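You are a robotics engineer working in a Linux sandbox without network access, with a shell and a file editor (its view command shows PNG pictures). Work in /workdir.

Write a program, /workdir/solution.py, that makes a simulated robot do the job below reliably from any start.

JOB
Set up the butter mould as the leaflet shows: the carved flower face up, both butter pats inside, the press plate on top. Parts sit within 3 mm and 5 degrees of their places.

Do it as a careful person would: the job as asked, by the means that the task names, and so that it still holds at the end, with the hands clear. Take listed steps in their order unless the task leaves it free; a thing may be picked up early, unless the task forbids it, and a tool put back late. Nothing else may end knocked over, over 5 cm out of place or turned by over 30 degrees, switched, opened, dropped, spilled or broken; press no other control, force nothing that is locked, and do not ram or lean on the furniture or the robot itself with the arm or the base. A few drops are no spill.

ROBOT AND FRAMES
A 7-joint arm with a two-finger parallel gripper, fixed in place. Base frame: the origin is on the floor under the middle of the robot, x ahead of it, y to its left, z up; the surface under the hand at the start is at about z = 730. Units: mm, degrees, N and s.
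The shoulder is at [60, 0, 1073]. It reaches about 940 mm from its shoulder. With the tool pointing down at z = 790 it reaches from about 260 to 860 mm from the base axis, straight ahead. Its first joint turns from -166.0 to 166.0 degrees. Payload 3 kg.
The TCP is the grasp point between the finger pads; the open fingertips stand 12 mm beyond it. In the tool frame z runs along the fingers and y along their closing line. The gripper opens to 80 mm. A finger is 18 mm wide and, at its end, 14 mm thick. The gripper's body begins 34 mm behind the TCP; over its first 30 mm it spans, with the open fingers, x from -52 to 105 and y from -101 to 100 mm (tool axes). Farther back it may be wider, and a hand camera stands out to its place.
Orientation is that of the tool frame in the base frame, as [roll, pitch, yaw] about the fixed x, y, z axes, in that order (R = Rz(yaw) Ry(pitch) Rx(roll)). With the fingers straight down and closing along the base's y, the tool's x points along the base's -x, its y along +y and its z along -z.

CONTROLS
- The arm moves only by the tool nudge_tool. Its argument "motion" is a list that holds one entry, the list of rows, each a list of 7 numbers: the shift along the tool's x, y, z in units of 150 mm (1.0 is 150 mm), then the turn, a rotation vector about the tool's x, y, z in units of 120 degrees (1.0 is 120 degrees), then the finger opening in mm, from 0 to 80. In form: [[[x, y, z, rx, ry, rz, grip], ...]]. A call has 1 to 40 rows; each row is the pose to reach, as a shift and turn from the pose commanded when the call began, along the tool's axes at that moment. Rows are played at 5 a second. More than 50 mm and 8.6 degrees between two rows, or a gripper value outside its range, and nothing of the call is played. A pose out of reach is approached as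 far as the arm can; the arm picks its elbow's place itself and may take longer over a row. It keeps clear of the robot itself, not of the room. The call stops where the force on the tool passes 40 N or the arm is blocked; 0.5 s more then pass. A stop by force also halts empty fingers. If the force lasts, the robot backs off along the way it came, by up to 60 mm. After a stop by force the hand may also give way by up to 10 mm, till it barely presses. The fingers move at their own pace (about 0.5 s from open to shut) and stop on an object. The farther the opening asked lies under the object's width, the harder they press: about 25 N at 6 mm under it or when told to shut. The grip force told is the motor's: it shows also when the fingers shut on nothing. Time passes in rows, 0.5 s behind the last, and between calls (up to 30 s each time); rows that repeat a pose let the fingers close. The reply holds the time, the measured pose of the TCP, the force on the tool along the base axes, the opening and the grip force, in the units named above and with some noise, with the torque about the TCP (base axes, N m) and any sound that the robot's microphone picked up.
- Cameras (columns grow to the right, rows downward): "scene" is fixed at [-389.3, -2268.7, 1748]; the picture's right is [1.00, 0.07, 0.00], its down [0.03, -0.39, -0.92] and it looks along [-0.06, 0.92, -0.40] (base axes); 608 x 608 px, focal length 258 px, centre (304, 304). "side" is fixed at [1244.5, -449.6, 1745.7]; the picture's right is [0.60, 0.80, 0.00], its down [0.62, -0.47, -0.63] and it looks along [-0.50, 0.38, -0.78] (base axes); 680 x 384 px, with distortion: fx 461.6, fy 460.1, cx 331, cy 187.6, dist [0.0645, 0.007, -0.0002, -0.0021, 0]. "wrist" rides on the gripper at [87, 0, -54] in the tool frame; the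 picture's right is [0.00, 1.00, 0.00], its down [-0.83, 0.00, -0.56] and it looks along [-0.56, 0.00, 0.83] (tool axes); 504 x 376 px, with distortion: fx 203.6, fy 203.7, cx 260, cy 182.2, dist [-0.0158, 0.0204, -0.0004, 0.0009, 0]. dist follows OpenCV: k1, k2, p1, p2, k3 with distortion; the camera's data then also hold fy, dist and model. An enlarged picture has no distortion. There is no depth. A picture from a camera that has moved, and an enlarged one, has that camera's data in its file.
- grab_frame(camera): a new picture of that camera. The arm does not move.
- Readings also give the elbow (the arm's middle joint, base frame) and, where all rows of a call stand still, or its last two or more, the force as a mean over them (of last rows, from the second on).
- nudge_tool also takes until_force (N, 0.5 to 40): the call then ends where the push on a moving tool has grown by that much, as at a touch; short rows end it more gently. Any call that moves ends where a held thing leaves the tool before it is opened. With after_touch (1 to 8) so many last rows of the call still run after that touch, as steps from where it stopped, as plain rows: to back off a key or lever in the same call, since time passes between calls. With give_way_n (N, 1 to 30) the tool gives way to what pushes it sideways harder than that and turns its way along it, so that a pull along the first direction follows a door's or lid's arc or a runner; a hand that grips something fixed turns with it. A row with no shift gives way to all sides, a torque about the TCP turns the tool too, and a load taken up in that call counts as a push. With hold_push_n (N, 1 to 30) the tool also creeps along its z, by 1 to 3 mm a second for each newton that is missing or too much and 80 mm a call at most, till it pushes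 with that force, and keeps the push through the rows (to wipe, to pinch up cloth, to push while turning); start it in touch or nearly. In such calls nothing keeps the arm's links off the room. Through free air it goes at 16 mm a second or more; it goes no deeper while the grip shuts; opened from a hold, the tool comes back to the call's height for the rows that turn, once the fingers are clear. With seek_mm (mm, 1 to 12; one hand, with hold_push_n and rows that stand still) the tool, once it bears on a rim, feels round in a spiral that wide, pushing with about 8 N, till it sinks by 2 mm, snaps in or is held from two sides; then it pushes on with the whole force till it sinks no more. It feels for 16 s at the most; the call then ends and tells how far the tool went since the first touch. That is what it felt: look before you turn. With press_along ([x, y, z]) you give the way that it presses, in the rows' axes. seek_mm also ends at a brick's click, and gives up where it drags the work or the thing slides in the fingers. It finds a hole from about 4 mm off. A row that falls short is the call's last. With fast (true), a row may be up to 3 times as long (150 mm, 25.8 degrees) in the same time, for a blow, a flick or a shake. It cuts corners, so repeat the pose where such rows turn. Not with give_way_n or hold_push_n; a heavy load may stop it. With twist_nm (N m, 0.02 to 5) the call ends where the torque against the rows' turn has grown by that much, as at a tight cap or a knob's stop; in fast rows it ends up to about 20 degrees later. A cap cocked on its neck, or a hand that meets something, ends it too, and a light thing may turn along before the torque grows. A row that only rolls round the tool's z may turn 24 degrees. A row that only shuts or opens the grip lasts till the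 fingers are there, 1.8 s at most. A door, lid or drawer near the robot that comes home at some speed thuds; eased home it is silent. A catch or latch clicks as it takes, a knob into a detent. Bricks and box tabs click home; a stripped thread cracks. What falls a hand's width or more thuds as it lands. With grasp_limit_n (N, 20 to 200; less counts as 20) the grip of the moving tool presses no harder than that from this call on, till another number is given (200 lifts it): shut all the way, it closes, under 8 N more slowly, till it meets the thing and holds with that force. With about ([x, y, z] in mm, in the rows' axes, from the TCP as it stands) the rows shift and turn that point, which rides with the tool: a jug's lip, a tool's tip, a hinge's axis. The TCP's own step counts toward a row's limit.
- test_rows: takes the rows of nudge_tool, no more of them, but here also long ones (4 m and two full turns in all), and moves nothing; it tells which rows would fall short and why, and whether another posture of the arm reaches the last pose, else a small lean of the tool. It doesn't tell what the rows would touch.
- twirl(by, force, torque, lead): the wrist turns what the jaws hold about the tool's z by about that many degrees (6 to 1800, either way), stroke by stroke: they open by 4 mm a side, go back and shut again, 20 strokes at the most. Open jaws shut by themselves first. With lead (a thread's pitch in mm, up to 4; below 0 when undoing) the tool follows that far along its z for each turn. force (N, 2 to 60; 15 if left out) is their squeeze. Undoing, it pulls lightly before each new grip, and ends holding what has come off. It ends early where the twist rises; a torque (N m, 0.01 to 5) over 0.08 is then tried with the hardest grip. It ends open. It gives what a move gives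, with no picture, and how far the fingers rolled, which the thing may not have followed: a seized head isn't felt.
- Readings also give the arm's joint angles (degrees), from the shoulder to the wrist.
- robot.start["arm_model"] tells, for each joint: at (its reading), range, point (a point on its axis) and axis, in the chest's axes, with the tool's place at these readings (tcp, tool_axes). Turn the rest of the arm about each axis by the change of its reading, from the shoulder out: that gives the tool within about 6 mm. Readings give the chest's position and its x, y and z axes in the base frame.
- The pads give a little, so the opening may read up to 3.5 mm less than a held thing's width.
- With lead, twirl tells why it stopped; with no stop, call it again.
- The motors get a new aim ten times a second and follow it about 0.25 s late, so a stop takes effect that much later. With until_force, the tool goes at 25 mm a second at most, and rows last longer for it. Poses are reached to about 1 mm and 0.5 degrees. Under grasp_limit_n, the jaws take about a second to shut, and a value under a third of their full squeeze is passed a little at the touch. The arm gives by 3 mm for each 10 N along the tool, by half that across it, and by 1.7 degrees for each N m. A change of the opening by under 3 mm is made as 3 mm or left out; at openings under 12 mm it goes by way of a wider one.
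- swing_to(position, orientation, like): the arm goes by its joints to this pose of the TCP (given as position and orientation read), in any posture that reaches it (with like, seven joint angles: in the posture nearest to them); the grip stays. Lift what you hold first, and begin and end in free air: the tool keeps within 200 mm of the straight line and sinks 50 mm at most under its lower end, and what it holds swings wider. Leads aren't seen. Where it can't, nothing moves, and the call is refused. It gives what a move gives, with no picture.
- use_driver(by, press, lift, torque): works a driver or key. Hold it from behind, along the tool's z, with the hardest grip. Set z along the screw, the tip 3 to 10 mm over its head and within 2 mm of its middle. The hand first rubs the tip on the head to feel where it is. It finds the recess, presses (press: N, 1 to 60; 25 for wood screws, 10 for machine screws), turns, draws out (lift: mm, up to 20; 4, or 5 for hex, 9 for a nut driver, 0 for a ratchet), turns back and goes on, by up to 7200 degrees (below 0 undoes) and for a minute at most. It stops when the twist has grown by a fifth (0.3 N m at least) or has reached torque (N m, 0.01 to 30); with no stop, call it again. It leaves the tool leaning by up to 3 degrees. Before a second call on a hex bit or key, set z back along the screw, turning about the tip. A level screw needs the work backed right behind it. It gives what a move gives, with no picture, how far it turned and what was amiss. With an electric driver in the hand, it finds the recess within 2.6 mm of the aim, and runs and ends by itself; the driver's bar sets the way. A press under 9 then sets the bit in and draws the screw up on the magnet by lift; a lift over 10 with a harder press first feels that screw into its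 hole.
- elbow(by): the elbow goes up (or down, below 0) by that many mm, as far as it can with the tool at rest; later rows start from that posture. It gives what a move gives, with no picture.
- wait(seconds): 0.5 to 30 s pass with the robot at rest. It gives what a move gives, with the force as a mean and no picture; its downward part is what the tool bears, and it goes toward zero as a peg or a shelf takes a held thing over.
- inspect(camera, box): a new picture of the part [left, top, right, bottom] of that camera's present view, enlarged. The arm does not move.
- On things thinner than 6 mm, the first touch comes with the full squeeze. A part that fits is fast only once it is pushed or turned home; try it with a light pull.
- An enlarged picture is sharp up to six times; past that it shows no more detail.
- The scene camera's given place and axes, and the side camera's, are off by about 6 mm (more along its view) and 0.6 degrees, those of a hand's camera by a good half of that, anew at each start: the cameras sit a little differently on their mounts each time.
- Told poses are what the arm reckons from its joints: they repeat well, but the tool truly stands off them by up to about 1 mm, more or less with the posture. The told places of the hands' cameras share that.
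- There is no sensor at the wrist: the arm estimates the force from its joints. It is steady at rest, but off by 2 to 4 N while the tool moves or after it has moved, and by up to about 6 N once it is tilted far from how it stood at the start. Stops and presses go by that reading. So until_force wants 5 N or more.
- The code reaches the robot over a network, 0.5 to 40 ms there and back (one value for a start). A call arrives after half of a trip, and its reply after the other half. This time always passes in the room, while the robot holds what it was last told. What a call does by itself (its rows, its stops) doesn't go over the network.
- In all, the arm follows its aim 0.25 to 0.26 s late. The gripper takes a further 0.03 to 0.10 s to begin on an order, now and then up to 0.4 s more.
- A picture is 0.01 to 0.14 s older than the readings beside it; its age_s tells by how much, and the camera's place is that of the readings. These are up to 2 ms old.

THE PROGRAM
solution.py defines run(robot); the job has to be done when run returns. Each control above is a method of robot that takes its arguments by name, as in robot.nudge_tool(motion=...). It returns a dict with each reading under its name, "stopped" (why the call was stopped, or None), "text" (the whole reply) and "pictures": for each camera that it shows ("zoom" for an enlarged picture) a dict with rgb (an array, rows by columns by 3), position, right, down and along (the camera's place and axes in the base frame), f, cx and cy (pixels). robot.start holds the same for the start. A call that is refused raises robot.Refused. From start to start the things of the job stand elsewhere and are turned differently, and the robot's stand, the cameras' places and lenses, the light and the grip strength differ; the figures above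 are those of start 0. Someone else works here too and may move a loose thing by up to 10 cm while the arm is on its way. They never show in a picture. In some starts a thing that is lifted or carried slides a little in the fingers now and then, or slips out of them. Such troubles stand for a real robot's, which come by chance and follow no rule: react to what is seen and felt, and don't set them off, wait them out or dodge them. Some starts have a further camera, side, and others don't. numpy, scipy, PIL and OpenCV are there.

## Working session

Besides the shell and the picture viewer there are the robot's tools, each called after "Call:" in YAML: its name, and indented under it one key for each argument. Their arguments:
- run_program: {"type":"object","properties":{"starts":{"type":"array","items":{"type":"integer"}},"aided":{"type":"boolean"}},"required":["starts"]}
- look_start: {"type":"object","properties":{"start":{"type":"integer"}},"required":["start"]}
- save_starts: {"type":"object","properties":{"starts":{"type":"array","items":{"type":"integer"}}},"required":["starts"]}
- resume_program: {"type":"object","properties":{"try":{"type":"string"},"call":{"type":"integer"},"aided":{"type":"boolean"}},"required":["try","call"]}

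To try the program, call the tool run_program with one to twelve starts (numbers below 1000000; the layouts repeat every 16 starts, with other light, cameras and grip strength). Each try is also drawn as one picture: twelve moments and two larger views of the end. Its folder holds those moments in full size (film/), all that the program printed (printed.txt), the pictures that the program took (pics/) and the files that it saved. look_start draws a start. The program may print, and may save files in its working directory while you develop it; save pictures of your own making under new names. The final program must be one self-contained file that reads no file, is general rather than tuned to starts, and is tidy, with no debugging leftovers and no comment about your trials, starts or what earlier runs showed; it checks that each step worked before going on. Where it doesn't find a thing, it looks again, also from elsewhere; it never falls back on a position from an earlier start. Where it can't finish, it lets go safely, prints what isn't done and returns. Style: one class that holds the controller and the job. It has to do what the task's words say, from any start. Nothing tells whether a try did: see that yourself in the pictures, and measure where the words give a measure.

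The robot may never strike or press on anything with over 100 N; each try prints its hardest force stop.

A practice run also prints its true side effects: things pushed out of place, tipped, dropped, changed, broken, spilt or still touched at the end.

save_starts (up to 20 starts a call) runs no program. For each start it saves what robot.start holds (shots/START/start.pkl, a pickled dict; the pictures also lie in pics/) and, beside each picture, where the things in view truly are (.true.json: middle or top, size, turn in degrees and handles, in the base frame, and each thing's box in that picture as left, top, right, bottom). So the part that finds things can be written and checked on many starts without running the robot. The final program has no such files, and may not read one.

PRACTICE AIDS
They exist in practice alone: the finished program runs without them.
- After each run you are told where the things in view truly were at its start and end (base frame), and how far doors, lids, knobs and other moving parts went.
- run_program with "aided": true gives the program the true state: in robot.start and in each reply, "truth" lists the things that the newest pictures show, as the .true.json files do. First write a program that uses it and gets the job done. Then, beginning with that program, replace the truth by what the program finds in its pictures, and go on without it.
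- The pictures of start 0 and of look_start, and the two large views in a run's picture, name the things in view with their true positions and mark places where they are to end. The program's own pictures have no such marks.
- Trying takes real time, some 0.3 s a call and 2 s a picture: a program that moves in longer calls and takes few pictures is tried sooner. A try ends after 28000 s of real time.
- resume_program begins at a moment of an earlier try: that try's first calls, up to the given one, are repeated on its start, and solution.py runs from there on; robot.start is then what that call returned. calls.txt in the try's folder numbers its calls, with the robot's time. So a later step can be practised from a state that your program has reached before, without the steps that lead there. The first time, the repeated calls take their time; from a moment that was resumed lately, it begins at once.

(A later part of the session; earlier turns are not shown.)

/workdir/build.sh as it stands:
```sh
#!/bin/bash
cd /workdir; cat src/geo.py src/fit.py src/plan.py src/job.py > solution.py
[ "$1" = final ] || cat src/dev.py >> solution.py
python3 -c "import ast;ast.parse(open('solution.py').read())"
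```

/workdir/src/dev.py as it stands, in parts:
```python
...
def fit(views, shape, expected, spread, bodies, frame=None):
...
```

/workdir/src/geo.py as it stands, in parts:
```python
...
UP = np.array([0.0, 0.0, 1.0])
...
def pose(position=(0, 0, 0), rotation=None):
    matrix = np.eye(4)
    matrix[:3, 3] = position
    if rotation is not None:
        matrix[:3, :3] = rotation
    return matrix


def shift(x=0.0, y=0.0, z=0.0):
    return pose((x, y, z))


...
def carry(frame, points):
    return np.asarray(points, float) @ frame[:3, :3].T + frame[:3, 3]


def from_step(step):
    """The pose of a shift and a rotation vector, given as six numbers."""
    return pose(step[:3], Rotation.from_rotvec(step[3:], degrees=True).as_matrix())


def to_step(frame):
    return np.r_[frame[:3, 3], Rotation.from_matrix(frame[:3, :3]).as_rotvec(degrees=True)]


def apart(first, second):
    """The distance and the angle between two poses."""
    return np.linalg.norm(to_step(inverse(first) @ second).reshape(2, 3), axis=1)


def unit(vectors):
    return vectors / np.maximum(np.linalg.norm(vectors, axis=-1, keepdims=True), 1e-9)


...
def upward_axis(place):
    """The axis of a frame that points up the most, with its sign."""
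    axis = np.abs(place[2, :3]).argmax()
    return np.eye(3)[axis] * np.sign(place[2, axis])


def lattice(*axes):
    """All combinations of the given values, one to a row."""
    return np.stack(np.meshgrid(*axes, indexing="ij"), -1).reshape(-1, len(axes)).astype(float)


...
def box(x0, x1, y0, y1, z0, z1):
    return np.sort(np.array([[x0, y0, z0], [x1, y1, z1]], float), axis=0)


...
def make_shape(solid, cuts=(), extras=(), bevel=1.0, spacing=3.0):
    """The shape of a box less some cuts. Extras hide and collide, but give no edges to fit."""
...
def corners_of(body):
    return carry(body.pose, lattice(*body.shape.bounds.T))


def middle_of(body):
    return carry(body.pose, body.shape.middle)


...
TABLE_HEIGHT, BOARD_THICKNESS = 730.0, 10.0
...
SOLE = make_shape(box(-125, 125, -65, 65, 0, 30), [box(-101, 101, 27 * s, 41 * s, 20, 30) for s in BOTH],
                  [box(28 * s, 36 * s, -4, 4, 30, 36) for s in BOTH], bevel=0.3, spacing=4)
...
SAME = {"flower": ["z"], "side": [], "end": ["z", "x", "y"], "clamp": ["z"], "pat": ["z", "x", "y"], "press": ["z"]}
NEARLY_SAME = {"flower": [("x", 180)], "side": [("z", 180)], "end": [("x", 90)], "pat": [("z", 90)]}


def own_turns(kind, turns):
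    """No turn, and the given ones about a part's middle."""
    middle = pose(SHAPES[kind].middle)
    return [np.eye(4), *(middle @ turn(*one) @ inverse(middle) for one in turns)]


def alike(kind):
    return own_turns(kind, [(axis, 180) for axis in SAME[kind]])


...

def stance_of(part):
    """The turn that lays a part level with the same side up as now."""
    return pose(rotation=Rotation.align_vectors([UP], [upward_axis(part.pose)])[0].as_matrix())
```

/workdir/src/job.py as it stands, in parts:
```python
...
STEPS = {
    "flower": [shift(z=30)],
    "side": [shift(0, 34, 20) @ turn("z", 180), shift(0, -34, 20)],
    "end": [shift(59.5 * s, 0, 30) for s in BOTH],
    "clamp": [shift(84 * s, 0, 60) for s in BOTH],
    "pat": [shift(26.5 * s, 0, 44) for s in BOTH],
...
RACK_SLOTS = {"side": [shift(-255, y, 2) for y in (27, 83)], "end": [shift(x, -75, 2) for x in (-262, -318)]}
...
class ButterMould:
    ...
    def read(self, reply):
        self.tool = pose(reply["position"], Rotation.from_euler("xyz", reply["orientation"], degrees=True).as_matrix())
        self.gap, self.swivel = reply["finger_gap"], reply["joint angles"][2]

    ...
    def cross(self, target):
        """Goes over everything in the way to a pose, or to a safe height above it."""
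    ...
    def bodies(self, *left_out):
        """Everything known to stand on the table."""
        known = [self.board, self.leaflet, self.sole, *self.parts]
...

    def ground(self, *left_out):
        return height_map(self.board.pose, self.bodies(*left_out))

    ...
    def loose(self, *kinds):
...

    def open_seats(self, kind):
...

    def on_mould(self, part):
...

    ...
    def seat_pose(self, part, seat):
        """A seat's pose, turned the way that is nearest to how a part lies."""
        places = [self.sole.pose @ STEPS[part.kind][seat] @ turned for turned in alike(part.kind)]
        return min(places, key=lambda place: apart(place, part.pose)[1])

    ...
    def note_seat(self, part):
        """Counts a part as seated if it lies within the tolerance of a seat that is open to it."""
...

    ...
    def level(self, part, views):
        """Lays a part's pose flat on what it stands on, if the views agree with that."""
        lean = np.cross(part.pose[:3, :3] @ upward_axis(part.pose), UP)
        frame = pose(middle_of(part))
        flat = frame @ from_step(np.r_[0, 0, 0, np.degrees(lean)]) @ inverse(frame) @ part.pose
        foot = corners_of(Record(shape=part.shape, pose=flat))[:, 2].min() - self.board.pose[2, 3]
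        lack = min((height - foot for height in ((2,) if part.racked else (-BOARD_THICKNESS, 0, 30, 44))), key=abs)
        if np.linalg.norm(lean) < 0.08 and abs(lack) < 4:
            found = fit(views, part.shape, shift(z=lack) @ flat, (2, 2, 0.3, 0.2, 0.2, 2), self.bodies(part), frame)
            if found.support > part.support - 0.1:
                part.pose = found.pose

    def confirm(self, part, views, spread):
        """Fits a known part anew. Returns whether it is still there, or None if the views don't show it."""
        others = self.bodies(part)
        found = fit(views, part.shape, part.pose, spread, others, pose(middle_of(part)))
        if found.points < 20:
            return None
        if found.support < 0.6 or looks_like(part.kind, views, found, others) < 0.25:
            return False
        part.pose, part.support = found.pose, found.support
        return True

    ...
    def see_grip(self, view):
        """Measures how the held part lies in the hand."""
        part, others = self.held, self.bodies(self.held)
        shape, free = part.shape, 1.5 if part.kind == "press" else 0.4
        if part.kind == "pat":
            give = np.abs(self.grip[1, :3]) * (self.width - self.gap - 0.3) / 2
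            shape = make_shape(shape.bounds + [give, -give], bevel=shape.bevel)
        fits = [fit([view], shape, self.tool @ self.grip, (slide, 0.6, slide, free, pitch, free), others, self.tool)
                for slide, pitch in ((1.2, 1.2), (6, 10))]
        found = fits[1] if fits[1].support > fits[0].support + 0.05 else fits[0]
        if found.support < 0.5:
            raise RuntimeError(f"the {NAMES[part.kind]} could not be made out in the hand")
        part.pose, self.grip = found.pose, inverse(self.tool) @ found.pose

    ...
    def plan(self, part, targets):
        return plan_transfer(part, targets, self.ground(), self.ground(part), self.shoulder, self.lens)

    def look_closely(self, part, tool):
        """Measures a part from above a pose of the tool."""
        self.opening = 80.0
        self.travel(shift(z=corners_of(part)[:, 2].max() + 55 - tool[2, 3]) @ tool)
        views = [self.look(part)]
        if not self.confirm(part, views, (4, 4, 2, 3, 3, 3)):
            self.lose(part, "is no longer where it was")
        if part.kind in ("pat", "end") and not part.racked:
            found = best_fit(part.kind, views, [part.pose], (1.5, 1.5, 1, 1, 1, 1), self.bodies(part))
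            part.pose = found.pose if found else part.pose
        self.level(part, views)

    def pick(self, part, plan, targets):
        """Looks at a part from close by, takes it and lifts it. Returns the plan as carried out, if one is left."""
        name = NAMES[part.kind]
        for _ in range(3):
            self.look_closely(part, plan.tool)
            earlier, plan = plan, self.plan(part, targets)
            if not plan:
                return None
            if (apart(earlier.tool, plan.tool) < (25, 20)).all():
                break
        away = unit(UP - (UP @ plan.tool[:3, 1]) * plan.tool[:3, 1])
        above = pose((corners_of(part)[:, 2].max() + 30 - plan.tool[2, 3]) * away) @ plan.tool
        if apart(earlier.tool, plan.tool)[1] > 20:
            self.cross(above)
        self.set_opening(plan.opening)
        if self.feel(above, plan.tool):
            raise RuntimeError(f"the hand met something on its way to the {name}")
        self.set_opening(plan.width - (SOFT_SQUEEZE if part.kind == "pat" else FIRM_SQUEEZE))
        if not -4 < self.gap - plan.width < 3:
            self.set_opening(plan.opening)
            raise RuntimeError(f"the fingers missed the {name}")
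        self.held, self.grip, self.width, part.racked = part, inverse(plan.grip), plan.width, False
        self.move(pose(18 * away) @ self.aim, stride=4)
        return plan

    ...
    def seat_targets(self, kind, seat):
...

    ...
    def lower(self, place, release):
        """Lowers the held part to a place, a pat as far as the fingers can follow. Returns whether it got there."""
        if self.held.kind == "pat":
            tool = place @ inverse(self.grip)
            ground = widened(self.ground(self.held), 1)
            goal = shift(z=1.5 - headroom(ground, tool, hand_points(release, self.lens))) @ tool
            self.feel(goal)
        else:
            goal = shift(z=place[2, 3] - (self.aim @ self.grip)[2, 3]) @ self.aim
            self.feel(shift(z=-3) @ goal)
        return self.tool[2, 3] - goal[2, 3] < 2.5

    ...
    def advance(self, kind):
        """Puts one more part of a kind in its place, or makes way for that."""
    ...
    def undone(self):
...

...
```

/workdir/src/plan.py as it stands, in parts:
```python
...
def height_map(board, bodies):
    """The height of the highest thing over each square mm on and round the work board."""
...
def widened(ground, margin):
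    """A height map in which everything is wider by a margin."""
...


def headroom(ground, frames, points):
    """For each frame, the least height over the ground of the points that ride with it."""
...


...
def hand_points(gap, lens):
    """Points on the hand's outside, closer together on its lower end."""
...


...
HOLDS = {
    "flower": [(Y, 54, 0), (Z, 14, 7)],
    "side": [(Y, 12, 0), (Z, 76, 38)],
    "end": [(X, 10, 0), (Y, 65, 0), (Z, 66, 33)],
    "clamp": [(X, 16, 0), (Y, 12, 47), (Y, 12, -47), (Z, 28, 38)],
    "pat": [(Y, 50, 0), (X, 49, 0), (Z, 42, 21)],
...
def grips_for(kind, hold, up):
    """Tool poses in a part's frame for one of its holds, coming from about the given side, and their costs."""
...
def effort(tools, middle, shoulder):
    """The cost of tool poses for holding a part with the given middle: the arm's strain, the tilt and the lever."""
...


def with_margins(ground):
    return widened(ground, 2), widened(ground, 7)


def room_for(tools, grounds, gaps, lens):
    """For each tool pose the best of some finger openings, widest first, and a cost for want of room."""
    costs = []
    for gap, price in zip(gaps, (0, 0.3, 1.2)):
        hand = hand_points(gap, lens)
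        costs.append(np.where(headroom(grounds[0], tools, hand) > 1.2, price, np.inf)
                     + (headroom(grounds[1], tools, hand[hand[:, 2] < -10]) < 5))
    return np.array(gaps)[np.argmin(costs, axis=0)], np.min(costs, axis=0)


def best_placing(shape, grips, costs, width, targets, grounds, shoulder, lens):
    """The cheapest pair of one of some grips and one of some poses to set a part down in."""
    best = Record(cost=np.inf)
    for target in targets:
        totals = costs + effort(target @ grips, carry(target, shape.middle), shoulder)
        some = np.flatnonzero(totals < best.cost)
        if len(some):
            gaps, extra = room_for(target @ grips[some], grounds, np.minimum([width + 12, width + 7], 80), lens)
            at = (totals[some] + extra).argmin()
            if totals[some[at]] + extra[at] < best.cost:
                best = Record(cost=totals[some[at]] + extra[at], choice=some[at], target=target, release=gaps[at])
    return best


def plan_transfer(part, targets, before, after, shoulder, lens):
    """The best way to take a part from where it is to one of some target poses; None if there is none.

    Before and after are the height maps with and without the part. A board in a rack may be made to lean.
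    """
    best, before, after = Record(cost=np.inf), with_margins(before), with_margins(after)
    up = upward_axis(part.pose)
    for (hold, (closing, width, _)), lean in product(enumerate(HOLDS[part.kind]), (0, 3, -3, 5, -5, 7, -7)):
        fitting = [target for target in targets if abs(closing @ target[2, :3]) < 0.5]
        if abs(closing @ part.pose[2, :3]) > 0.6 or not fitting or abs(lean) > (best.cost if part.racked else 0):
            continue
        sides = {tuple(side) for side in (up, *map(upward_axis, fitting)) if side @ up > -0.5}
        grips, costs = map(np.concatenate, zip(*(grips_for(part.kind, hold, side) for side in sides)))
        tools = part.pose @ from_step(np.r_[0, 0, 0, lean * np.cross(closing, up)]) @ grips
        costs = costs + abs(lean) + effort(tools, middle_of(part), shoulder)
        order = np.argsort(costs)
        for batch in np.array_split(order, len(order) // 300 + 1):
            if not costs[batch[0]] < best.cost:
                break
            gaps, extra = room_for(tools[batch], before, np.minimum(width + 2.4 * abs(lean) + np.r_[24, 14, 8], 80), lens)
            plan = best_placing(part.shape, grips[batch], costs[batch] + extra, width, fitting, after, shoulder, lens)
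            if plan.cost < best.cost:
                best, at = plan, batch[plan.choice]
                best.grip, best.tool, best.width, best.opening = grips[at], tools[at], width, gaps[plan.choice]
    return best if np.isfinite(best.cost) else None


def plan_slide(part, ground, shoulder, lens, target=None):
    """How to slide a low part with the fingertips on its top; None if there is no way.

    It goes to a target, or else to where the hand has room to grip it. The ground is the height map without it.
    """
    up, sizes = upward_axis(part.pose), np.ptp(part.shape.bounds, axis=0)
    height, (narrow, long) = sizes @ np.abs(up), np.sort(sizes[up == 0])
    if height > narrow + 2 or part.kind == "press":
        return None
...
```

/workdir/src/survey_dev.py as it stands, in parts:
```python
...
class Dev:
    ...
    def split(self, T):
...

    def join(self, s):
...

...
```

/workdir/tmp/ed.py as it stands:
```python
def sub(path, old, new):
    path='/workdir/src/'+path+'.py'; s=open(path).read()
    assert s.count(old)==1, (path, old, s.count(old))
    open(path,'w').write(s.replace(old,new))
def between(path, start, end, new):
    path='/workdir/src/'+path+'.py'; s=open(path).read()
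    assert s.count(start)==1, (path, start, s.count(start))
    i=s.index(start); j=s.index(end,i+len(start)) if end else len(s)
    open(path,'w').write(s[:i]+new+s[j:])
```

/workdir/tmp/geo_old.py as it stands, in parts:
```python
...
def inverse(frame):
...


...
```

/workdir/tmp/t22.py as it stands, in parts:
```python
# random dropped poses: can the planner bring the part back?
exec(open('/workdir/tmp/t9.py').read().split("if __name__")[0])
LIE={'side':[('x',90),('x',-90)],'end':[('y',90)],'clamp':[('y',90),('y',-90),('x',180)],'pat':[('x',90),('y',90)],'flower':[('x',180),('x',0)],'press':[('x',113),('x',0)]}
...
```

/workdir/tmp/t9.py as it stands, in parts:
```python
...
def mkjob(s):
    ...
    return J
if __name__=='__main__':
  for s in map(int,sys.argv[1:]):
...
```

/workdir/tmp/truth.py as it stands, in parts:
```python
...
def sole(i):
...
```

```bash
cd /workdir && python3 - <<'EOF'
exec(open('/workdir/tmp/ed.py').read())
sub('geo','''def lattice(*axes):''','''def levelled(place, point):
    """A frame turned about a point till its most upward axis points straight up."""
    righting = Rotation.align_vectors([UP], [place[:3, :3] @ upward_axis(place)])[0]
    return pose(point, righting.as_matrix()) @ pose(-point) @ place


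def lattice(*axes):''')
sub('geo','''def stance_of(part):
    """The turn that lays a part level with the same side up as now."""
    return pose(rotation=Rotation.align_vectors([UP], [upward_axis(part.pose)])[0].as_matrix())
''','''def stance_of(part):
    """A turn that lays a part level and square, with the same side up as now."""
    return pose(rotation=Rotation.align_vectors([UP], [upward_axis(part.pose)])[0].as_matrix())
''')
sub('geo','''NEARLY_SAME = {"flower": [("x", 180)], "side": [("z", 180)], "end": [("x", 90)], "pat": [("z", 90)]}
''','''NEARLY_SAME = {"flower": [("x", 180)], "side": [("z", 180)], "end": [("x", 90)], "pat": [("z", 90)]}
NEARLY_SQUARE = ("end", "pat")
''')
sub('job','''        places = [self.sole.pose @ STEPS[part.kind][seat] @ turned for turned in alike(part.kind)]
''','''        quarters = own_turns(part.kind, NEARLY_SAME[part.kind] if part.kind in NEARLY_SQUARE else [])
        places = [self.sole.pose @ STEPS[part.kind][seat] @ half @ quarter
                  for half, quarter in product(alike(part.kind), quarters)]
''')
sub('job','''        if part.kind in ("pat", "end") and not part.racked:
''','''        if part.kind in NEARLY_SQUARE and not part.racked and not self.on_mould(part):
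''')
between('job','        lean = np.cross(part.pose[:3, :3] @ upward_axis(part.pose), UP)','    def confirm(','''        flat = levelled(part.pose, middle_of(part))
        foot = corners_of(Record(shape=part.shape, pose=flat))[:, 2].min() - self.board.pose[2, 3]
        lack = min((height - foot for height in ((2,) if part.racked else (-BOARD_THICKNESS, 0, 30, 44))), key=abs)
        if apart(flat, part.pose)[1] < 4.5 and abs(lack) < 4:
            spread = (2, 2, 0.3, 0.2, 0.2, 2) if part.racked else (2, 2, 0.3, 0.03, 0.03, 2)
            found = fit(views, part.shape, shift(z=lack) @ flat, spread, self.bodies(part), pose(middle_of(part)))
            if found.support > part.support - 0.1:
                part.pose = found.pose

''')
between('job','        shape, free = part.shape, 1.5 if','        found = fits[1] if','''        shape, spreads = part.shape, np.array([(1.2, 0.6, 1.2, 0.4, 1.2, 0.4), (6, 0.6, 6, 0.4, 10, 0.4)])
        if part.kind == "press":
            spreads[:, [3, 5]] = 1.5
        if part.kind == "pat":
            spreads[0, 3:5] = 0.03
            give = np.abs(self.grip[1, :3]) * (self.width - self.gap - 0.3) / 2
            shape = make_shape(shape.bounds + [give, -give], bevel=shape.bevel)
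        fits = [fit([view], shape, self.tool @ self.grip, spread, others, self.tool) for spread in spreads]
''')
sub('job','''        self.held, self.grip, self.width, part.racked = part, inverse(plan.grip), plan.width, False
''','''        self.grip = from_step(to_step(inverse(self.tool) @ plan.tool) * [1, 0, 1, 0, 1, 0]) @ inverse(plan.grip)
        self.held, self.width, part.racked = part, plan.width, False
''')
sub('job','''            tool = place @ inverse(self.grip)
''','''            tool = levelled(place, place[:3, 3]) @ inverse(self.grip)
''')
EOF
cat > tmp/drop.py <<'EOF'
# my own rough physics model of a drop, to get plausible resting poses for planner tests
exec(open('/workdir/tmp/t9.py').read().split("if __name__")[0])
import mujoco
def geoms(boxes,dens=600):
    return ''.join('<geom type="box" pos="%g %g %g" size="%g %g %g" density="%g"/>'%(*b.mean(0)/1e3,*(b[1]-b[0])/2e3,dens) for b in boxes)
def attr(T):
    q=Rotation.from_matrix(T[:3,:3]).as_quat(); return 'pos="%g %g %g" quat="%g %g %g %g"'%(*T[:3,3]/1e3,q[3],*q[:3])
RACKS=[box(-380,380,-140,140,-10,0),box(-800,490,-425,400,-40,-10),box(-325,-185,3,107,0,2),box(-343,-237,-99,-51,0,2)]
RACKS+=[box(-325,-185,a,b,0,16) for a,b in((3,20),(34,76),(90,107))]+[box(a,b,-99,-51,0,16) for a,b in((-343,-324),(-312,-268),(-256,-237))]
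def settle(J,part,vel):
    xml='<mujoco><option timestep="0.001" cone="elliptic"/><default><geom friction="0.6" solref="0.006 0.7"/></default><worldbody>'
    xml+='<body %s>%s</body><body %s>%s</body>'%(attr(J.board.pose),geoms(np.array(RACKS)),attr(J.leaflet.pose),geoms(J.leaflet.shape.boxes[:1]))
    xml+='<body %s>%s</body>'%(attr(J.sole.pose),geoms(SOLE.boxes))
    for p in J.parts:
        g=geoms(p.shape.boxes[:-1] if p.kind=='press' else p.shape.boxes)+('<geom type="ellipsoid" pos="0 0 .042" size=".016 .016 .013" density="600"/>' if p.kind=='press' else '')
        xml+='<body %s><freejoint/>%s</body>'%(attr(p.pose),g)
    m=mujoco.MjModel.from_xml_string(xml+'</worldbody></mujoco>'); d=mujoco.MjData(m)
    i=[q is part for q in J.parts].index(True); d.qvel[6*i:6*i+6]=vel
    for _ in range(2500): mujoco.mj_step(m,d)
    for i,p in enumerate(J.parts):
        q=d.qpos[7*i:7*i+7]; T=pose(q[:3]*1e3,Rotation.from_quat([*q[4:7],q[3]]).as_matrix())
        if p is part or (apart(T,p.pose)>(3,4)).any():
            p.pose=T; p.seat=None; p.racked=False
            for slot in RACK_SLOTS.get(p.kind,[]):
                e=inverse(J.board.pose@slot)@T
                if np.linalg.norm(e[:3,3]*[.2,1,1] if p.kind=='side' else e[:3,3]*[1,.3,1])<4 and e[2,2]>.95: p.racked=True
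    for p in J.parts:
        if p.seat is None: J.note_seat(p)
_plans={}
def scene(n,kind,where=None):
    rng=np.random.default_rng(n); J=mkjob(n%16); M=J.sole.pose
    if len(J.parts)<10: return None,None
    for k in STEPS:
        if k==kind: break
        for seat,p in enumerate(J.loose(k)): p.pose=M@STEPS[k][seat]; p.seat=seat; p.racked=False
    ps=J.loose(kind); rng.shuffle(ps)
    if len(ps)>1 and rng.random()<.5:
        seat=int(rng.integers(2)); ps[1].pose=M@STEPS[kind][seat]; ps[1].seat=seat; ps[1].racked=False
    part=ps[0]; seat=rng.choice(J.open_seats(kind)); goal=min((M@STEPS[kind][seat]@t for t in alike(kind)),key=lambda T:apart(T,part.pose)[1])
    way=np.array([shift(*(s*(goal[:3,3]-part.pose[:3,3]))*[1,1,0])@part.pose@from_step(s*to_step(inverse(part.pose)@goal)*[0,0,0,0,0,1]) for s in np.linspace(0,1,40)])
    g=widened(J.ground(part),20); np.maximum(g.heights,54,out=g.heights)
    lift=18-headroom(g,way,part.shape.skin).min()
    u=rng.random(); where=where or ('lift' if u<.3 else 'way' if u<.9 else 'seat')
    vel=np.r_[0,0,0,rng.normal(0,.6,3)]
    if where=='lift': T=shift(z=rng.uniform(15,lift))@way[0]
    else:
        T=shift(z=lift)@way[rng.integers(40) if where=='way' else -1]
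        if where=='way': vel[:3]=0.125*unit(way[-1,:3,3]-way[0,:3,3])
    part.pose=shift(z=-10)@T; vel[2]=-.3
    settle(J,part,vel); J.where=where
    return J,part
def describe(J,p):
    up=upward_axis(p.pose); return '%s up%s tilt%.0f at%s%s'%(p.kind,''.join('-+'[int(v>0)]+a for v,a in zip(up,'xyz') if v),np.degrees(np.arccos(min(1,up@p.pose[2,:3]))),carry(inverse(J.sole.pose),middle_of(p)).round().astype(int),' RACK' if p.racked else ' SEATED' if p.seat is not None else '')
if __name__=='__main__':
    for kind in sys.argv[1].split(','):
        for n in range(int(sys.argv[2]),int(sys.argv[3])):
            J,part=scene(n,kind)
            if J: print(n,J.where,describe(J,part),flush=True)
EOF
export OMP_NUM_THREADS=1; python3 tmp/drop.py side,end 0 30 | paste - - | column -t -s$'\t'
```

```text
bash: column: command not found
```

```bash
cd /workdir && export OMP_NUM_THREADS=1; python3 tmp/drop.py side,end,clamp,pat,flower,press 0 20 | paste - - 
```

```text
0 lift side up+z tilt0 at[-255   37   40] RACK	1 lift side up+z tilt0 at[-255   37   40] RACK
2 way side up+z tilt3 at[ 13 -35  63]	3 way side up+y tilt15 at[-84 -42  44]
4 seat side up+z tilt0 at[  0 -34  58] SEATED	5 way side up-y tilt0 at[-108   30   36]
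6 way side up+y tilt20 at[-35  71  35]	7 way side up+z tilt13 at[-11 -42  64]
8 way side up+y tilt16 at[-63  88  33]	9 way side up+y tilt21 at[  9 103  22]
10 way side up+z tilt0 at[-136   65   38]	11 way side up+y tilt13 at[-96 -33  43]
12 lift side up+y tilt39 at[-255   69   38]	13 way side up+z tilt45 at[-96  44  61]
14 way side up-y tilt0 at[-238   82   22]	15 way side up+z tilt3 at[  5 -34  63]
16 lift side up+z tilt0 at[-254   92   40] RACK	17 way side up+y tilt29 at[-36  45  57]
18 lift side up+z tilt0 at[-256   37   40] RACK	19 lift side up+z tilt0 at[-255   93   54]
0 lift end up+z tilt0 at[-319  -65   35] RACK	1 lift end up+z tilt0 at[-318  -65   35] RACK
2 way end up-x tilt0 at[-16   0 101]	3 way end up+x tilt0 at[-169  -21    5]
4 seat end up+z tilt0 at[-60   0  63] SEATED	5 way end up+z tilt0 at[-133  -24   33]
6 way end up+z tilt45 at[-40   5 110]	7 way end up+x tilt23 at[-84   7  95]
8 way end up-y tilt21 at[-105   13   62]	9 way end up+z tilt0 at[ 43  -3 129]
10 way end up+z tilt0 at[-118  -36   63]	11 way end up+z tilt20 at[-129  -26   33]
12 lift end up+z tilt0 at[-262  -65   35] RACK	13 way end up+z tilt18 at[-115  -21   63]
14 way end up-x tilt0 at[-243  -60   21]	15 way end up+x tilt0 at[-89   0 101]
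16 lift end up+z tilt0 at[-262  -65   35] RACK	17 way end up+z tilt44 at[-72   5 110]
18 lift end up+z tilt0 at[-318  -65   35] RACK	19 lift end up+z tilt0 at[-262  -65   35] RACK
0 lift clamp up+z tilt0 at[ 234 -159   16]	1 lift clamp up+z tilt6 at[ 274 -147   21]
2 way clamp up-x tilt37 at[-90   0  95]	3 way clamp up+x tilt0 at[ 59 -28 104]
4 seat clamp up+z tilt0 at[-84   0  86] SEATED	5 way clamp up+z tilt0 at[ 75   0 122]
6 way clamp up-x tilt0 at[166   0   8]	7 way clamp up+z tilt21 at[-63 -19 106]
8 way clamp up+z tilt0 at[163 -19  26]	9 way clamp up+z tilt14 at[ 85  -8 103]
10 way clamp up+z tilt0 at[249 -20  26]	11 way clamp up+z tilt19 at[118 -36  42]
12 lift clamp up+x tilt0 at[355 -89   8]	13 way clamp up+z tilt30 at[ 83 -28  93]
14 way clamp up+z tilt0 at[275 -55  26]	15 way clamp up+x tilt34 at[-90   0  95]
16 lift clamp up+x tilt0 at[365 -63   8]	17 way clamp up-x tilt0 at[155 -62  50]
18 lift clamp up+x tilt0 at[273 -51   8]	19 lift clamp up+z tilt0 at[350 -51  26]
0 lift pat up+z tilt0 at[286 -87  21]	1 lift pat up+z tilt0 at[185 -72  21]
2 way pat up+x tilt0 at[-16   1  74]	3 way pat up+x tilt0 at[ 16   2 116]
4 seat pat up+z tilt0 at[-23   0  71]	5 way pat up+x tilt40 at[ 30   1 102]
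6 way pat up+z tilt0 at[ 88   2 133]	7 way pat up+z tilt40 at[-15  -1 100]
8 way pat up-z tilt0 at[164   2  21]	9 way pat up+z tilt0 at[24  1 71]
10 way pat up+y tilt0 at[190   9  25]	11 way pat up-x tilt6 at[ 32   0 119]
12 lift pat up+z tilt0 at[222   4  21]	13 way pat up+z tilt0 at[248  33  21]
14 way pat up+z tilt0 at[195 -97  21]	15 way pat up+x tilt0 at[-10   3  74]
16 lift pat up+z tilt0 at[184  -2  21]	17 way pat up+z tilt0 at[ 81 -24 133]
18 lift pat up+z tilt0 at[ 233 -122   21]	19 lift pat up+z tilt0 at[221   6  21]
0 way flower up+z tilt23 at[141  85  27]	1 way flower up+z tilt20 at[161  67  25]
2 lift flower up+z tilt0 at[237  97   7]	3 lift flower up+z tilt0 at[214  90   7]
4 seat flower up+z tilt0 at[ 0  0 43]	5 way flower up+z tilt0 at[-6 -3 43]
6 way flower up+z tilt0 at[109  42  37]	7 way flower up+z tilt0 at[160  94   7]
8 way flower up+z tilt0 at[71 31 37]	9 way flower up+z tilt0 at[74 35 37]
10 seat flower up+z tilt0 at[ 0  0 43]	11 lift flower up+z tilt0 at[149 137   7]
12 lift flower up+z tilt0 at[199  85   7]	13 way flower up+z tilt25 at[149  12  27]
14 way flower up+z tilt43 at[23 82 23]	15 way flower up+y tilt44 at[90 81 24]
16 way flower up+z tilt0 at[170 100   7]	17 way flower up+z tilt0 at[200  83   7]
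18 way flower up+z tilt0 at[ 0  0 43]	19 way flower up+z tilt0 at[114  48  37]
0 way press up+z tilt0 at[264  57   9]	1 way press up+z tilt0 at[263  99   9]
2 lift press up+z tilt0 at[330  80   9]	3 lift press up+z tilt0 at[350 145   9]
4 seat press up+z tilt0 at[  2   0 101]	5 way press up+z tilt0 at[ -8  -5 103]
6 way press up+z tilt0 at[201  35   9]	7 way press up+z tilt0 at[328  78   9]
8 way press up-z tilt40 at[245  -3  40]	9 way press up-z tilt40 at[182  89  40]
10 seat press up+z tilt0 at[  0  -1 101]	11 lift press up+z tilt10 at[389  59   7]
12 lift press up+z tilt0 at[372 139   9]	13 way press up+z tilt0 at[305 131   9]
14 way press up+z tilt0 at[235  91   9]	15 way press up+z tilt0 at[189  52   9]
16 way press up+z tilt0 at[325  70   9]	17 way press up+z tilt0 at[337 127   9]
18 way press up+z tilt1 at[  2   1 102]	19 way press up+z tilt0 at[183  76   9]
```

```bash
cd /workdir && grep -l "slipped out" runs/*/printed.txt; for r in 017_start10; do grep -n -B7 "^! \(insert\|pick\).*slipped" runs/$r/log.txt | cut -c1-210; done; grep -n "see_work" runs/017_start10/log.txt | cut -c1-150 | head -20
```

```text
runs/017_start10/printed.txt
217-    play 4 [-254.16   93.08  133.29] err [0.36 0.32 0.41] gap=35.7 g=0.0 F=[-0.1, 2.4, 0.2] str=677 J=[16, 54, 17, 66, -16, 62, -56] 
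218-    play 13 u [-255.22   93.86   66.49] err [-1.16 -0.05 -0.23] gap=35.7 g=0.0 F=[0.5, 1.9, 0.9] str=679 J=[17, 60, 16, 65, -17, 56, -56] 
219-    play 4 [-254.22   94.25   66.39] err [ 0.19 -0.43 -0.06] gap=12.0 g=30.1 F=[0.5, 1.3, 0.4] str=679 J=[16, 61, 16, 65, -17, 57, -56] 
220-    play 5 [-254.11   93.86   84.49] err [ 0.23  0.1  -0.14] gap=12.0 g=29.8 F=[1.4, 0.5, -3.8] str=678 J=[16, 59, 16, 66, -17, 58, -56] 
221-< pick gap=12.0 at [742.55 344.38 742.87  -0.04  -0.03 -89.86]
222-> insert  1 t=175 call=98 cpu=32
223-    play 16 [-254.15   94.19  144.39] err [-254.19 -130.67   16.48] gap=3.4 g=0.1 F=[0.9, 0.6, -1.2] str=677 J=[16, 53, 17, 66, -16, 62, -56] stopped in row 4: the held thing left the tool; the commande
224:! insert: RuntimeError('the side board slipped out of the fingers')
--
382-    play 4 [-317.82  -64.85  123.55] err [0.25 0.09 0.  ] gap=34.0 g=0.0 F=[1.2, 0.9, -0.2] str=573 J=[37, 34, 1, 102, 0, 44, 38] 
383-    play 13 u [-317.28  -63.86   54.86] err [ 0.46 -0.62  0.36] gap=34.0 g=0.1 F=[1.2, 1.6, -0.1] str=579 J=[37, 42, 1, 100, -1, 38, 38] 
384-    play 4 [-317.78  -64.05   55.15] err [ 0.52  0.07 -0.05] gap=10.0 g=27.8 F=[1.1, 1.4, -1.0] str=579 J=[37, 42, 1, 100, -1, 38, 38] 
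385-    play 5 [-317.49  -63.11   72.96] err [-0.64 -0.26  0.17] gap=10.0 g=27.9 F=[0.1, 1.0, -3.3] str=578 J=[37, 40, 1, 100, -1, 40, 38] 
386-< pick gap=10.0 at [585.15 407.03 742.76   0.     0.01 -89.66]
387-> insert  0 t=313 call=178 cpu=44
388-    play 20 [-86.38 -21.71 171.99] err [ 25.8  145.88   1.84] gap=2.2 g=0.1 F=[0.8, 2.0, 0.4] str=523 J=[22, 21, -5, 114, 4, 49, 14] stopped in row 14: the held thing left the tool; the command
389:! insert: RuntimeError('the end board slipped out of the fingers')
176:< see_work seat [ 0.  0. 30.  0.  0. -0.] grip [-7.5   0.18 15.63  0.06 -2.47 -0.16]
181:< see_work seat [-0.  0. 30.  0. -0.  0.] grip [-8.19  0.14 15.31  0.04 -2.6  -0.13]
186:< see_work seat [ 0.  0. 30.  0. -0. -0.] grip [-7.63  0.16 14.91  0.08 -2.71 -0.04]
192:< see_work seat [ 0. -0. 30.  0.  0. -0.] grip [-7.61  0.26 14.88  0.11 -2.91 -0.12]
288:< see_work seat [  0. -34.  20.  -0.   0.   0.] grip [  0.79  -0.5   66.49  -0.39  -0.07 179.64]
293:< see_work seat [  0. -34.  20.   0.   0.  -0.] grip [  0.9   -0.35  66.43  -0.49  -0.09 179.61]
298:< see_work seat [  0. -34.  20.   0.  -0.   0.] grip [  0.82  -0.42  66.2   -0.29  -0.16 179.69]
305:< see_work seat [  0. -34.  20.   0.  -0.   0.] grip [  0.85  -0.07  66.36  -0.15  -0.17 179.68]
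339:< see_work seat [ -0.  34.  20.  -0.   0. 180.] grip [  1.25   0.42  78.73   2.33  -0.12 179.62]
344:< see_work seat [  0.  34.  20.  -0.   0. 180.] grip [  1.98   0.25  79.38   1.83   0.02 179.7 ]
349:< see_work seat [  0.  34.  20.   0.  -0. 180.] grip [  1.7    0.36  79.61   1.76   0.14 179.65]
356:< see_work seat [  0.  34.  20.  -0.   0. 180.] grip [  1.9    0.41  79.45   2.07   0.25 179.55]
461:< see_work seat [59.59  0.09 30.    0.    0.   -0.64] grip [-0.78 -0.72 53.8   1.1  -0.66 89.85]
468:< see_work seat [59.64  0.12 30.    0.    0.   -0.59] grip [-0.94 -0.78 53.79  1.28 -0.55 89.84]
475:< see_work seat [59.57  0.16 30.    0.    0.   -0.68] grip [-0.81 -1.08 53.65  1.5  -0.58 89.82]
485:< see_work seat [59.21  0.26 30.   -0.    0.   -0.33] grip [-0.87 -1.21 53.45  1.19 -0.29 89.88]
```

```bash
cd /workdir && python3 - <<'EOF'
exec(open('/workdir/tmp/ed.py').read())
between('plan','def with_margins(','def best_placing(','''def with_margins(ground):
    return widened(ground, 2), widened(ground, 7)


def way_out(closing):
    """The most upward direction square to a closing line."""
    return unit(UP - closing[2] * closing)


def own_ground(part, closing):
    """The height map of a part alone, as fingers meet it that come in square to one of its closing lines."""
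    closing = part.pose[:3, :3] @ closing
    away = way_out(closing)
    return height_map(pose(middle_of(part) - 300 * away, np.c_[closing, np.cross(away, closing), away]), [part])


def room_for(tools, grounds, gaps, lens):
    """For each tool pose the best of some finger openings, widest first, and a cost for want of room."""
    costs = []
    for gap, price in zip(gaps, (0, 0.3, 1.2)):
        hand = hand_points(gap, lens)
        free = np.all([headroom(narrow, tools, hand) > 1.2 for narrow, _ in grounds], axis=0)
        tight = np.any([headroom(wide, tools, hand[hand[:, 2] < -10]) < 5 for _, wide in grounds], axis=0)
        costs.append(np.where(free, price, np.inf) + tight)
    return np.array(gaps)[np.argmin(costs, axis=0)], np.min(costs, axis=0)


''')
sub('plan','gaps, extra = room_for(target @ grips[some], grounds, np.minimum','gaps, extra = room_for(target @ grips[some], [grounds], np.minimum')
between('plan','def plan_transfer(','def plan_slide(','''def plan_transfer(part, targets, ground, shoulder, lens):
    """The best way to take a part from where it is to one of some target poses; None if there is none.

    The ground is the height map without the part. A board in a rack may be made to lean.
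    """
    best, ground, up = Record(cost=np.inf), with_margins(ground), upward_axis(part.pose)
    for (hold, (closing, width, _)), lean in product(enumerate(HOLDS[part.kind]), (0, 3, -3, 5, -5, 7, -7)):
        fitting = [target for target in targets if abs(closing @ target[2, :3]) < 0.5]
        if abs(closing @ part.pose[2, :3]) > 0.8 or not fitting or abs(lean) > (best.cost if part.racked else 0):
            continue
        top = upward_axis(part.pose * np.r_[1 - np.abs(closing), 1]) if part.kind != "press" else Z
        sides = {tuple(side) for side in (top, *map(upward_axis, fitting)) if side @ top > -0.5}
        grips, costs = map(np.concatenate, zip(*(grips_for(part.kind, hold, side) for side in sides)))
        tools = part.pose @ from_step(np.r_[0, 0, 0, lean * np.cross(closing, up)]) @ grips
        costs = costs + abs(lean) + effort(tools, middle_of(part), shoulder)
        order, grounds = np.argsort(costs), [ground, with_margins(own_ground(part, closing))]
        for batch in np.array_split(order, len(order) // 300 + 1):
            if not costs[batch[0]] < best.cost:
                break
            gaps = np.minimum(width + 2.4 * abs(lean) + np.r_[24, 14, 8], 80)
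            gaps, extra = room_for(tools[batch], grounds, gaps, lens)
            plan = best_placing(part.shape, grips[batch], costs[batch] + extra, width, fitting, ground, shoulder, lens)
            if plan.cost < best.cost:
                best, at = plan, batch[plan.choice]
                best.grip, best.tool, best.width, best.opening = grips[at], tools[at], width, gaps[plan.choice]
    return best if np.isfinite(best.cost) else None


''')
sub('job','plan_transfer(part, targets, self.ground(), self.ground(part), self.shoulder, self.lens)','plan_transfer(part, targets, self.ground(part), self.shoulder, self.lens)')
sub('job','away = unit(UP - (UP @ plan.tool[:3, 1]) * plan.tool[:3, 1])','away = way_out(plan.tool[:3, 1])')
EOF
cat > tmp/t23.py <<'EOF'
# drop, then mock recovery up to the point where the kind's step is complete
exec(open('/workdir/tmp/drop.py').read().split("if __name__=='__main__':\n    for kind")[0])
def tl(T): return np.degrees(np.arccos(np.clip(-T[2,2],-1,1)))
def mock(J,steps):
    def pick(p,plan,targets): J.held=p; p.racked=False; J.last=plan; return plan
    def note(p,t,what):
        pl=J.last; steps.append('%s>%s c%.0f t%.0f/%.0f'%(p.kind[:2],what,pl.cost,tl(pl.tool),tl(t@pl.grip)))
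    def set_down(t,r):
        p,J.held=J.held,None; note(p,t,''.join(a for v,a in zip(upward_axis(t),'xyz') if v)); p.pose=t; p.aside=True; p.seat=None
    def slide(p,target=None):
        sl=plan_slide(p,J.ground(p),sh,lens,target)
        if sl:
            p.pose=sl.moves[-1]@p.pose; steps.append('slide '+p.kind[:2]); 
            if target is not None: p.pose=target
        return sl is not None
    def insert(plan,seat): note(J.held,plan.target,'seat')
    def let_go(o): J.held=None
    def check_placed(p,seat): p.pose=J.sole.pose@STEPS[p.kind][seat]; p.seat=seat
    vars(J).update(pick=pick,set_down=set_down,slide=slide,insert=insert,let_go=let_go,check_placed=check_placed)
def trial(J,kind):
    steps=[]; mock(J,steps); order=list(STEPS)
    for _ in range(9):
        if not J.undone() or order.index(J.undone()[0])>order.index(kind): return True,steps
        try: J.advance(J.undone()[0])
        except RuntimeError as e: return False,steps
    return False,steps
if __name__=='__main__':
    ns=range(int(sys.argv[2]),int(sys.argv[3])) if len(sys.argv)==4 else map(int,sys.argv[2].split(','))
    ns=list(ns)
    for kind in sys.argv[1].split(','):
      for n in ns:
        J,part=scene(n,kind)
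        if not J or part.racked or part.seat is not None: continue
        d=describe(J,part); t=time.time(); ok,steps=trial(J,kind)
        print(n,'OK  ' if ok else 'FAIL',d,'|'.join(steps)[:110],'%.0fs'%(time.time()-t),flush=True)
EOF
export OMP_NUM_THREADS=1; (timeout 560 python3 tmp/t23.py side,pat 0 20 > tmp/o1.txt 2>&1 & timeout 560 python3 tmp/t23.py end,clamp 0 20 > tmp/o2.txt 2>&1; wait); cat tmp/o1.txt tmp/o2.txt
```

```text
2 FAIL side up+z tilt3 at[ 13 -35  63] si>z c0 t3/0|slide fl|fl>z c3 t0/0|pa>z c0 t0/0|pa>z c0 t0/0|cl>z c0 t0/0|cl>z c1 t6/0|pr>z c0 t0/0 17s
3 FAIL side up+y tilt15 at[-84 -42  44] slide si|slide si|slide si|slide si|slide si|slide si|slide si|slide si|slide si 76s
5 FAIL side up-y tilt0 at[-108   30   36] slide si|slide si|slide si|slide si|slide si|slide si|slide si|slide si|slide si 75s
6 FAIL side up+y tilt20 at[-35  71  35] si>z c1 t13/0|slide si|slide si|slide si|slide si|slide si|slide si|slide si|slide si 38s
7 OK   side up+z tilt13 at[-11 -42  64] si>z c1 t13/0|slide fl|fl>seat c3 t15/0|si>seat c1 t8/8|si>seat c1 t0/0 6s
8 FAIL side up+y tilt16 at[-63  88  33] fl>z c6 t15/0|pa>z c0 t0/0|pa>z c0 t0/0|cl>z c0 t0/0|pr>z c2 t15/15|cl>z c0 t6/0 41s
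9 FAIL side up+y tilt21 at[  9 103  22] slide fl|fl>z c3 t0/0|cl>z c0 t0/0|pa>z c0 t0/0|pa>z c0 t0/0|cl>z c0 t0/0|pr>z c1 t8/8 24s
10 FAIL side up+z tilt0 at[-136   65   38] slide fl|fl>z c3 t0/0|si>z c0 t0/0|pa>z c0 t0/0|cl>z c0 t0/0|pa>z c0 t0/0|cl>z c1 t6/0|pr>z c0 t0/0 18s
11 FAIL side up+y tilt13 at[-96 -33  43] slide si|slide si|slide si|slide si|slide si|slide si|slide si|slide si|slide si 52s
12 FAIL side up+y tilt39 at[-255   69   38] fl>seat c3 t0/0|si>seat c3 t9/0|pa>z c0 t0/0|pa>z c0 t0/0|cl>z c0 t0/0|pr>z c0 t0/0|cl>z c0 t0/0 36s
13 FAIL side up+z tilt45 at[-96  44  61] slide fl|fl>z c3 t15/0|pa>z c0 t0/0|cl>z c0 t0/0|pa>z c0 t0/0|cl>z c0 t6/0|pr>z c2 t13/23 27s
14 FAIL side up-y tilt0 at[-238   82   22] slide fl|fl>z c3 t0/0|pa>z c0 t0/0|pa>z c0 t0/0|cl>z c0 t0/0|cl>z c0 t0/0|pr>z c1 t15/15 25s
15 OK   side up+z tilt3 at[  5 -34  63] si>z c0 t3/0|slide fl|fl>seat c3 t15/0|si>seat c1 t8/8|si>seat c1 t0/0 7s
17 FAIL side up+y tilt29 at[-36  45  57] si>z c2 t8/0|fl>z c5 t15/15|pa>z c1 t0/0|pa>z c0 t0/0|cl>x c4 t8/8|pr>z c1 t15/15|cl>z c0 t6/0 69s
19 OK   side up+z tilt0 at[-255   93   54] fl>seat c3 t0/0|si>seat c1 t0/0|si>seat c4 t30/30 2s
0 FAIL pat up+z tilt0 at[286 -87  21] pa>z c0 t0/0|pr>z c1 t15/15 31s
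2 FAIL end up-x tilt0 at[-16   0 101] en>z c8 t52/38|pa>z c1 t0/0|pa>z c0 t0/0|cl>z c0 t0/0|pr>z c0 t0/0|cl>z c1 t6/0 37s
3 FAIL end up+x tilt0 at[-169  -21    5] en>x c5 t0/0|pa>z c0 t0/0|cl>z c0 t0/0|pa>z c0 t0/0|cl>z c0 t0/0|pr>z c2 t23/23 45s
5 FAIL end up+z tilt0 at[-133  -24   33] en>z c1 t0/0|pa>z c0 t0/0|cl>z c0 t0/0|pa>z c0 t0/0|cl>z c0 t0/0|pr>z c1 t15/15 41s
6 FAIL end up+z tilt45 at[-40   5 110] si>z c1 t11/8|en>z c2 t38/8|pa>z c0 t0/0|pa>z c0 t0/0|cl>z c1 t6/0|cl>z c0 t0/0|pr>z c0 t11/0 41s
7 FAIL end up+x tilt23 at[-84   7  95] si>z c1 t13/0|en>z c5 t35/38|slide fl|fl>z c3 t0/0|pa>z c0 t0/0|cl>z c0 t6/0|pa>z c0 t0/0|cl>z c0 t6/0|pr>z c0 17s
8 FAIL end up-y tilt21 at[-105   13   62] en>z c6 t42/52|pa>z c0 t0/0|pa>z c0 t0/0|cl>z c0 t0/0|pr>z c2 t15/15|cl>z c0 t6/0 35s
9 FAIL end up+z tilt0 at[ 43  -3 129] en>z c0 t0/0|pa>z c0 t0/0|pa>z c0 t0/0|cl>z c0 t0/0|cl>z c0 t0/0|pr>z c1 t8/8 27s
10 FAIL end up+z tilt0 at[-118  -36   63] en>z c1 t0/0|pa>z c0 t0/0|pa>z c0 t0/0|cl>z c0 t0/0|pr>z c0 t0/0|cl>z c1 t6/0 34s
11 FAIL end up+z tilt20 at[-129  -26   33] en>z c4 t10/30|pa>z c1 t0/0|pa>z c0 t0/0|cl>z c1 t6/0|cl>z c1 t6/0|pr>z c1 t6/8 43s
13 FAIL end up+z tilt18 at[-115  -21   63] en>z c2 t18/0|pa>z c0 t0/0|cl>z c0 t0/0|pa>z c0 t0/0|cl>z c0 t6/0|pr>z c2 t15/23 31s
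14 FAIL end up-x tilt0 at[-243  -60   21] pa>z c0 t0/0|en>x c3 t0/0|pa>z c0 t0/0|cl>z c0 t0/0|cl>z c0 t0/0|pr>z c1 t15/15 35s
15 FAIL end up+x tilt0 at[-89   0 101] en>z c6 t37/52|pa>z c0 t0/0|pa>z c0 t0/0|cl>z c0 t0/0|cl>z c0 t0/0|pr>z c0 t0/0 35s
17 FAIL end up+z tilt44 at[-72   5 110] si>z c1 t8/0|en>z c2 t21/23|pa>z c1 t0/0|pa>z c0 t0/0|cl>x c3 t0/0|pr>z c1 t15/15|cl>z c0 t6/0 43s
0 FAIL clamp up+z tilt0 at[ 234 -159   16] pa>z c0 t0/0|cl>z c0 t0/0|pa>z c0 t0/0|pr>z c1 t15/15 28s
1 FAIL clamp up+z tilt6 at[ 274 -147   21] pa>z c1 t0/0|pa>z c0 t0/0|cl>z c1 t6/0|pr>z c1 t15/15|cl>z c0 t6/0 29s
```

```bash
cd /workdir && python3 - <<'EOF'
s=open('tmp/drop.py').read()
s=s.replace("""    for p in J.parts:
        g=geoms""","""    free=[p for p in J.parts if p is part]
    for p in J.parts:
        g=geoms""").replace("""'<body %s><freejoint/>%s</body>'%(attr(p.pose),g)""","""'<body %s>%s%s</body>'%(attr(p.pose),'<freejoint/>'*(p is part),g)""")
s=s.replace("i=[q is part for q in J.parts].index(True);","i=0;").replace("for i,p in enumerate(J.parts):\n        q=d.qpos","for i,p in enumerate(free):\n        q=d.qpos")
open('tmp/drop.py','w').write(s)
EOF
cat > tmp/t24.py <<'EOF'
exec(open('/workdir/tmp/t23.py').read().split("if __name__=='__main__':\n    ns")[0])
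J,part=scene(0,'pat')
print([describe(J,p) for p in J.parts])
for seat in (0,1): print(J.plan(part,J.seat_targets('pat',seat)) is not None)
EOF
python3 tmp/t24.py; python3 tmp/t9.py 0
```

```text
['flower up+z tilt0 at[ 0  0 37] SEATED', 'side up+z tilt0 at[ 0 34 58] SEATED', 'end up+z tilt0 at[60  0 63] SEATED', 'clamp up+z tilt0 at[84  0 86] SEATED', 'pat up+z tilt0 at[286 -87  21]', 'side up+z tilt0 at[  0 -34  58] SEATED', 'end up+z tilt0 at[-60   0  63] SEATED', 'clamp up+z tilt0 at[-84   0  86] SEATED', 'pat up+z tilt0 at[-26   0  65] SEATED', 'press up+z tilt0 at[341  74   9]']
True
True
start 0 10
    flower 0 cost 3.6 grip [ 7.   0.  15.5] pitch 8 lean 0 78.0 66 [(0, 697), (-96, 608)] 0.4s
    side 1 cost 1.1 grip [ 0.  0. 67.] pitch 0 lean 0 36.0 24 [(-67, 698), (-86, 570)] 2.0s
    side 0 cost 7.6 grip [91.  0. 54.] pitch 30 lean 0 36.0 24 [(82, 710), (-58, 679)] 0.6s
    end 0 cost 0.1 grip [ 0.  0. 44.] pitch 0 lean 0 34.0 22 [(29, 637), (-1, 604)] 1.1s
    end 1 cost 0.1 grip [ 0.  0. 44.] pitch 0 lean 0 34.0 22 [(25, 611), (8, 611)] 0.2s
    clamp 1 cost 1.9 grip [ 0.   0.  50.5] pitch 0 lean 0 40.0 28 [(12, 616), (10, 613)] 1.9s
    clamp 0 cost 2.0 grip [ 0.   0.  50.5] pitch 0 lean 0 40.0 28 [(47, 484), (-3, 603)] 0.5s
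    pat 0 cost 2.3 grip [ 0.   0.  40.5] pitch 0 lean 0 73.0 61 [(-5, 569), (1, 602)] 2.5s
    pat 1 cost 3.0 grip [ 0.  14.  40.5] pitch 0 lean 0 73.0 61 [(38, 633), (5, 619)] 0.6s
    press 0 cost 1.3 grip [ 0.  0. 41.] pitch 15 lean 0 56.0 44 [(29, 695), (-74, 578)] 0.4s
```

```bash
cd /workdir && ./build.sh && export OMP_NUM_THREADS=1; (nohup python3 tmp/t23.py end,clamp,pat,flower,press,side 0 20 > tmp/o1.txt 2>&1 &) ; sleep 1
```

```text
(no output)
```

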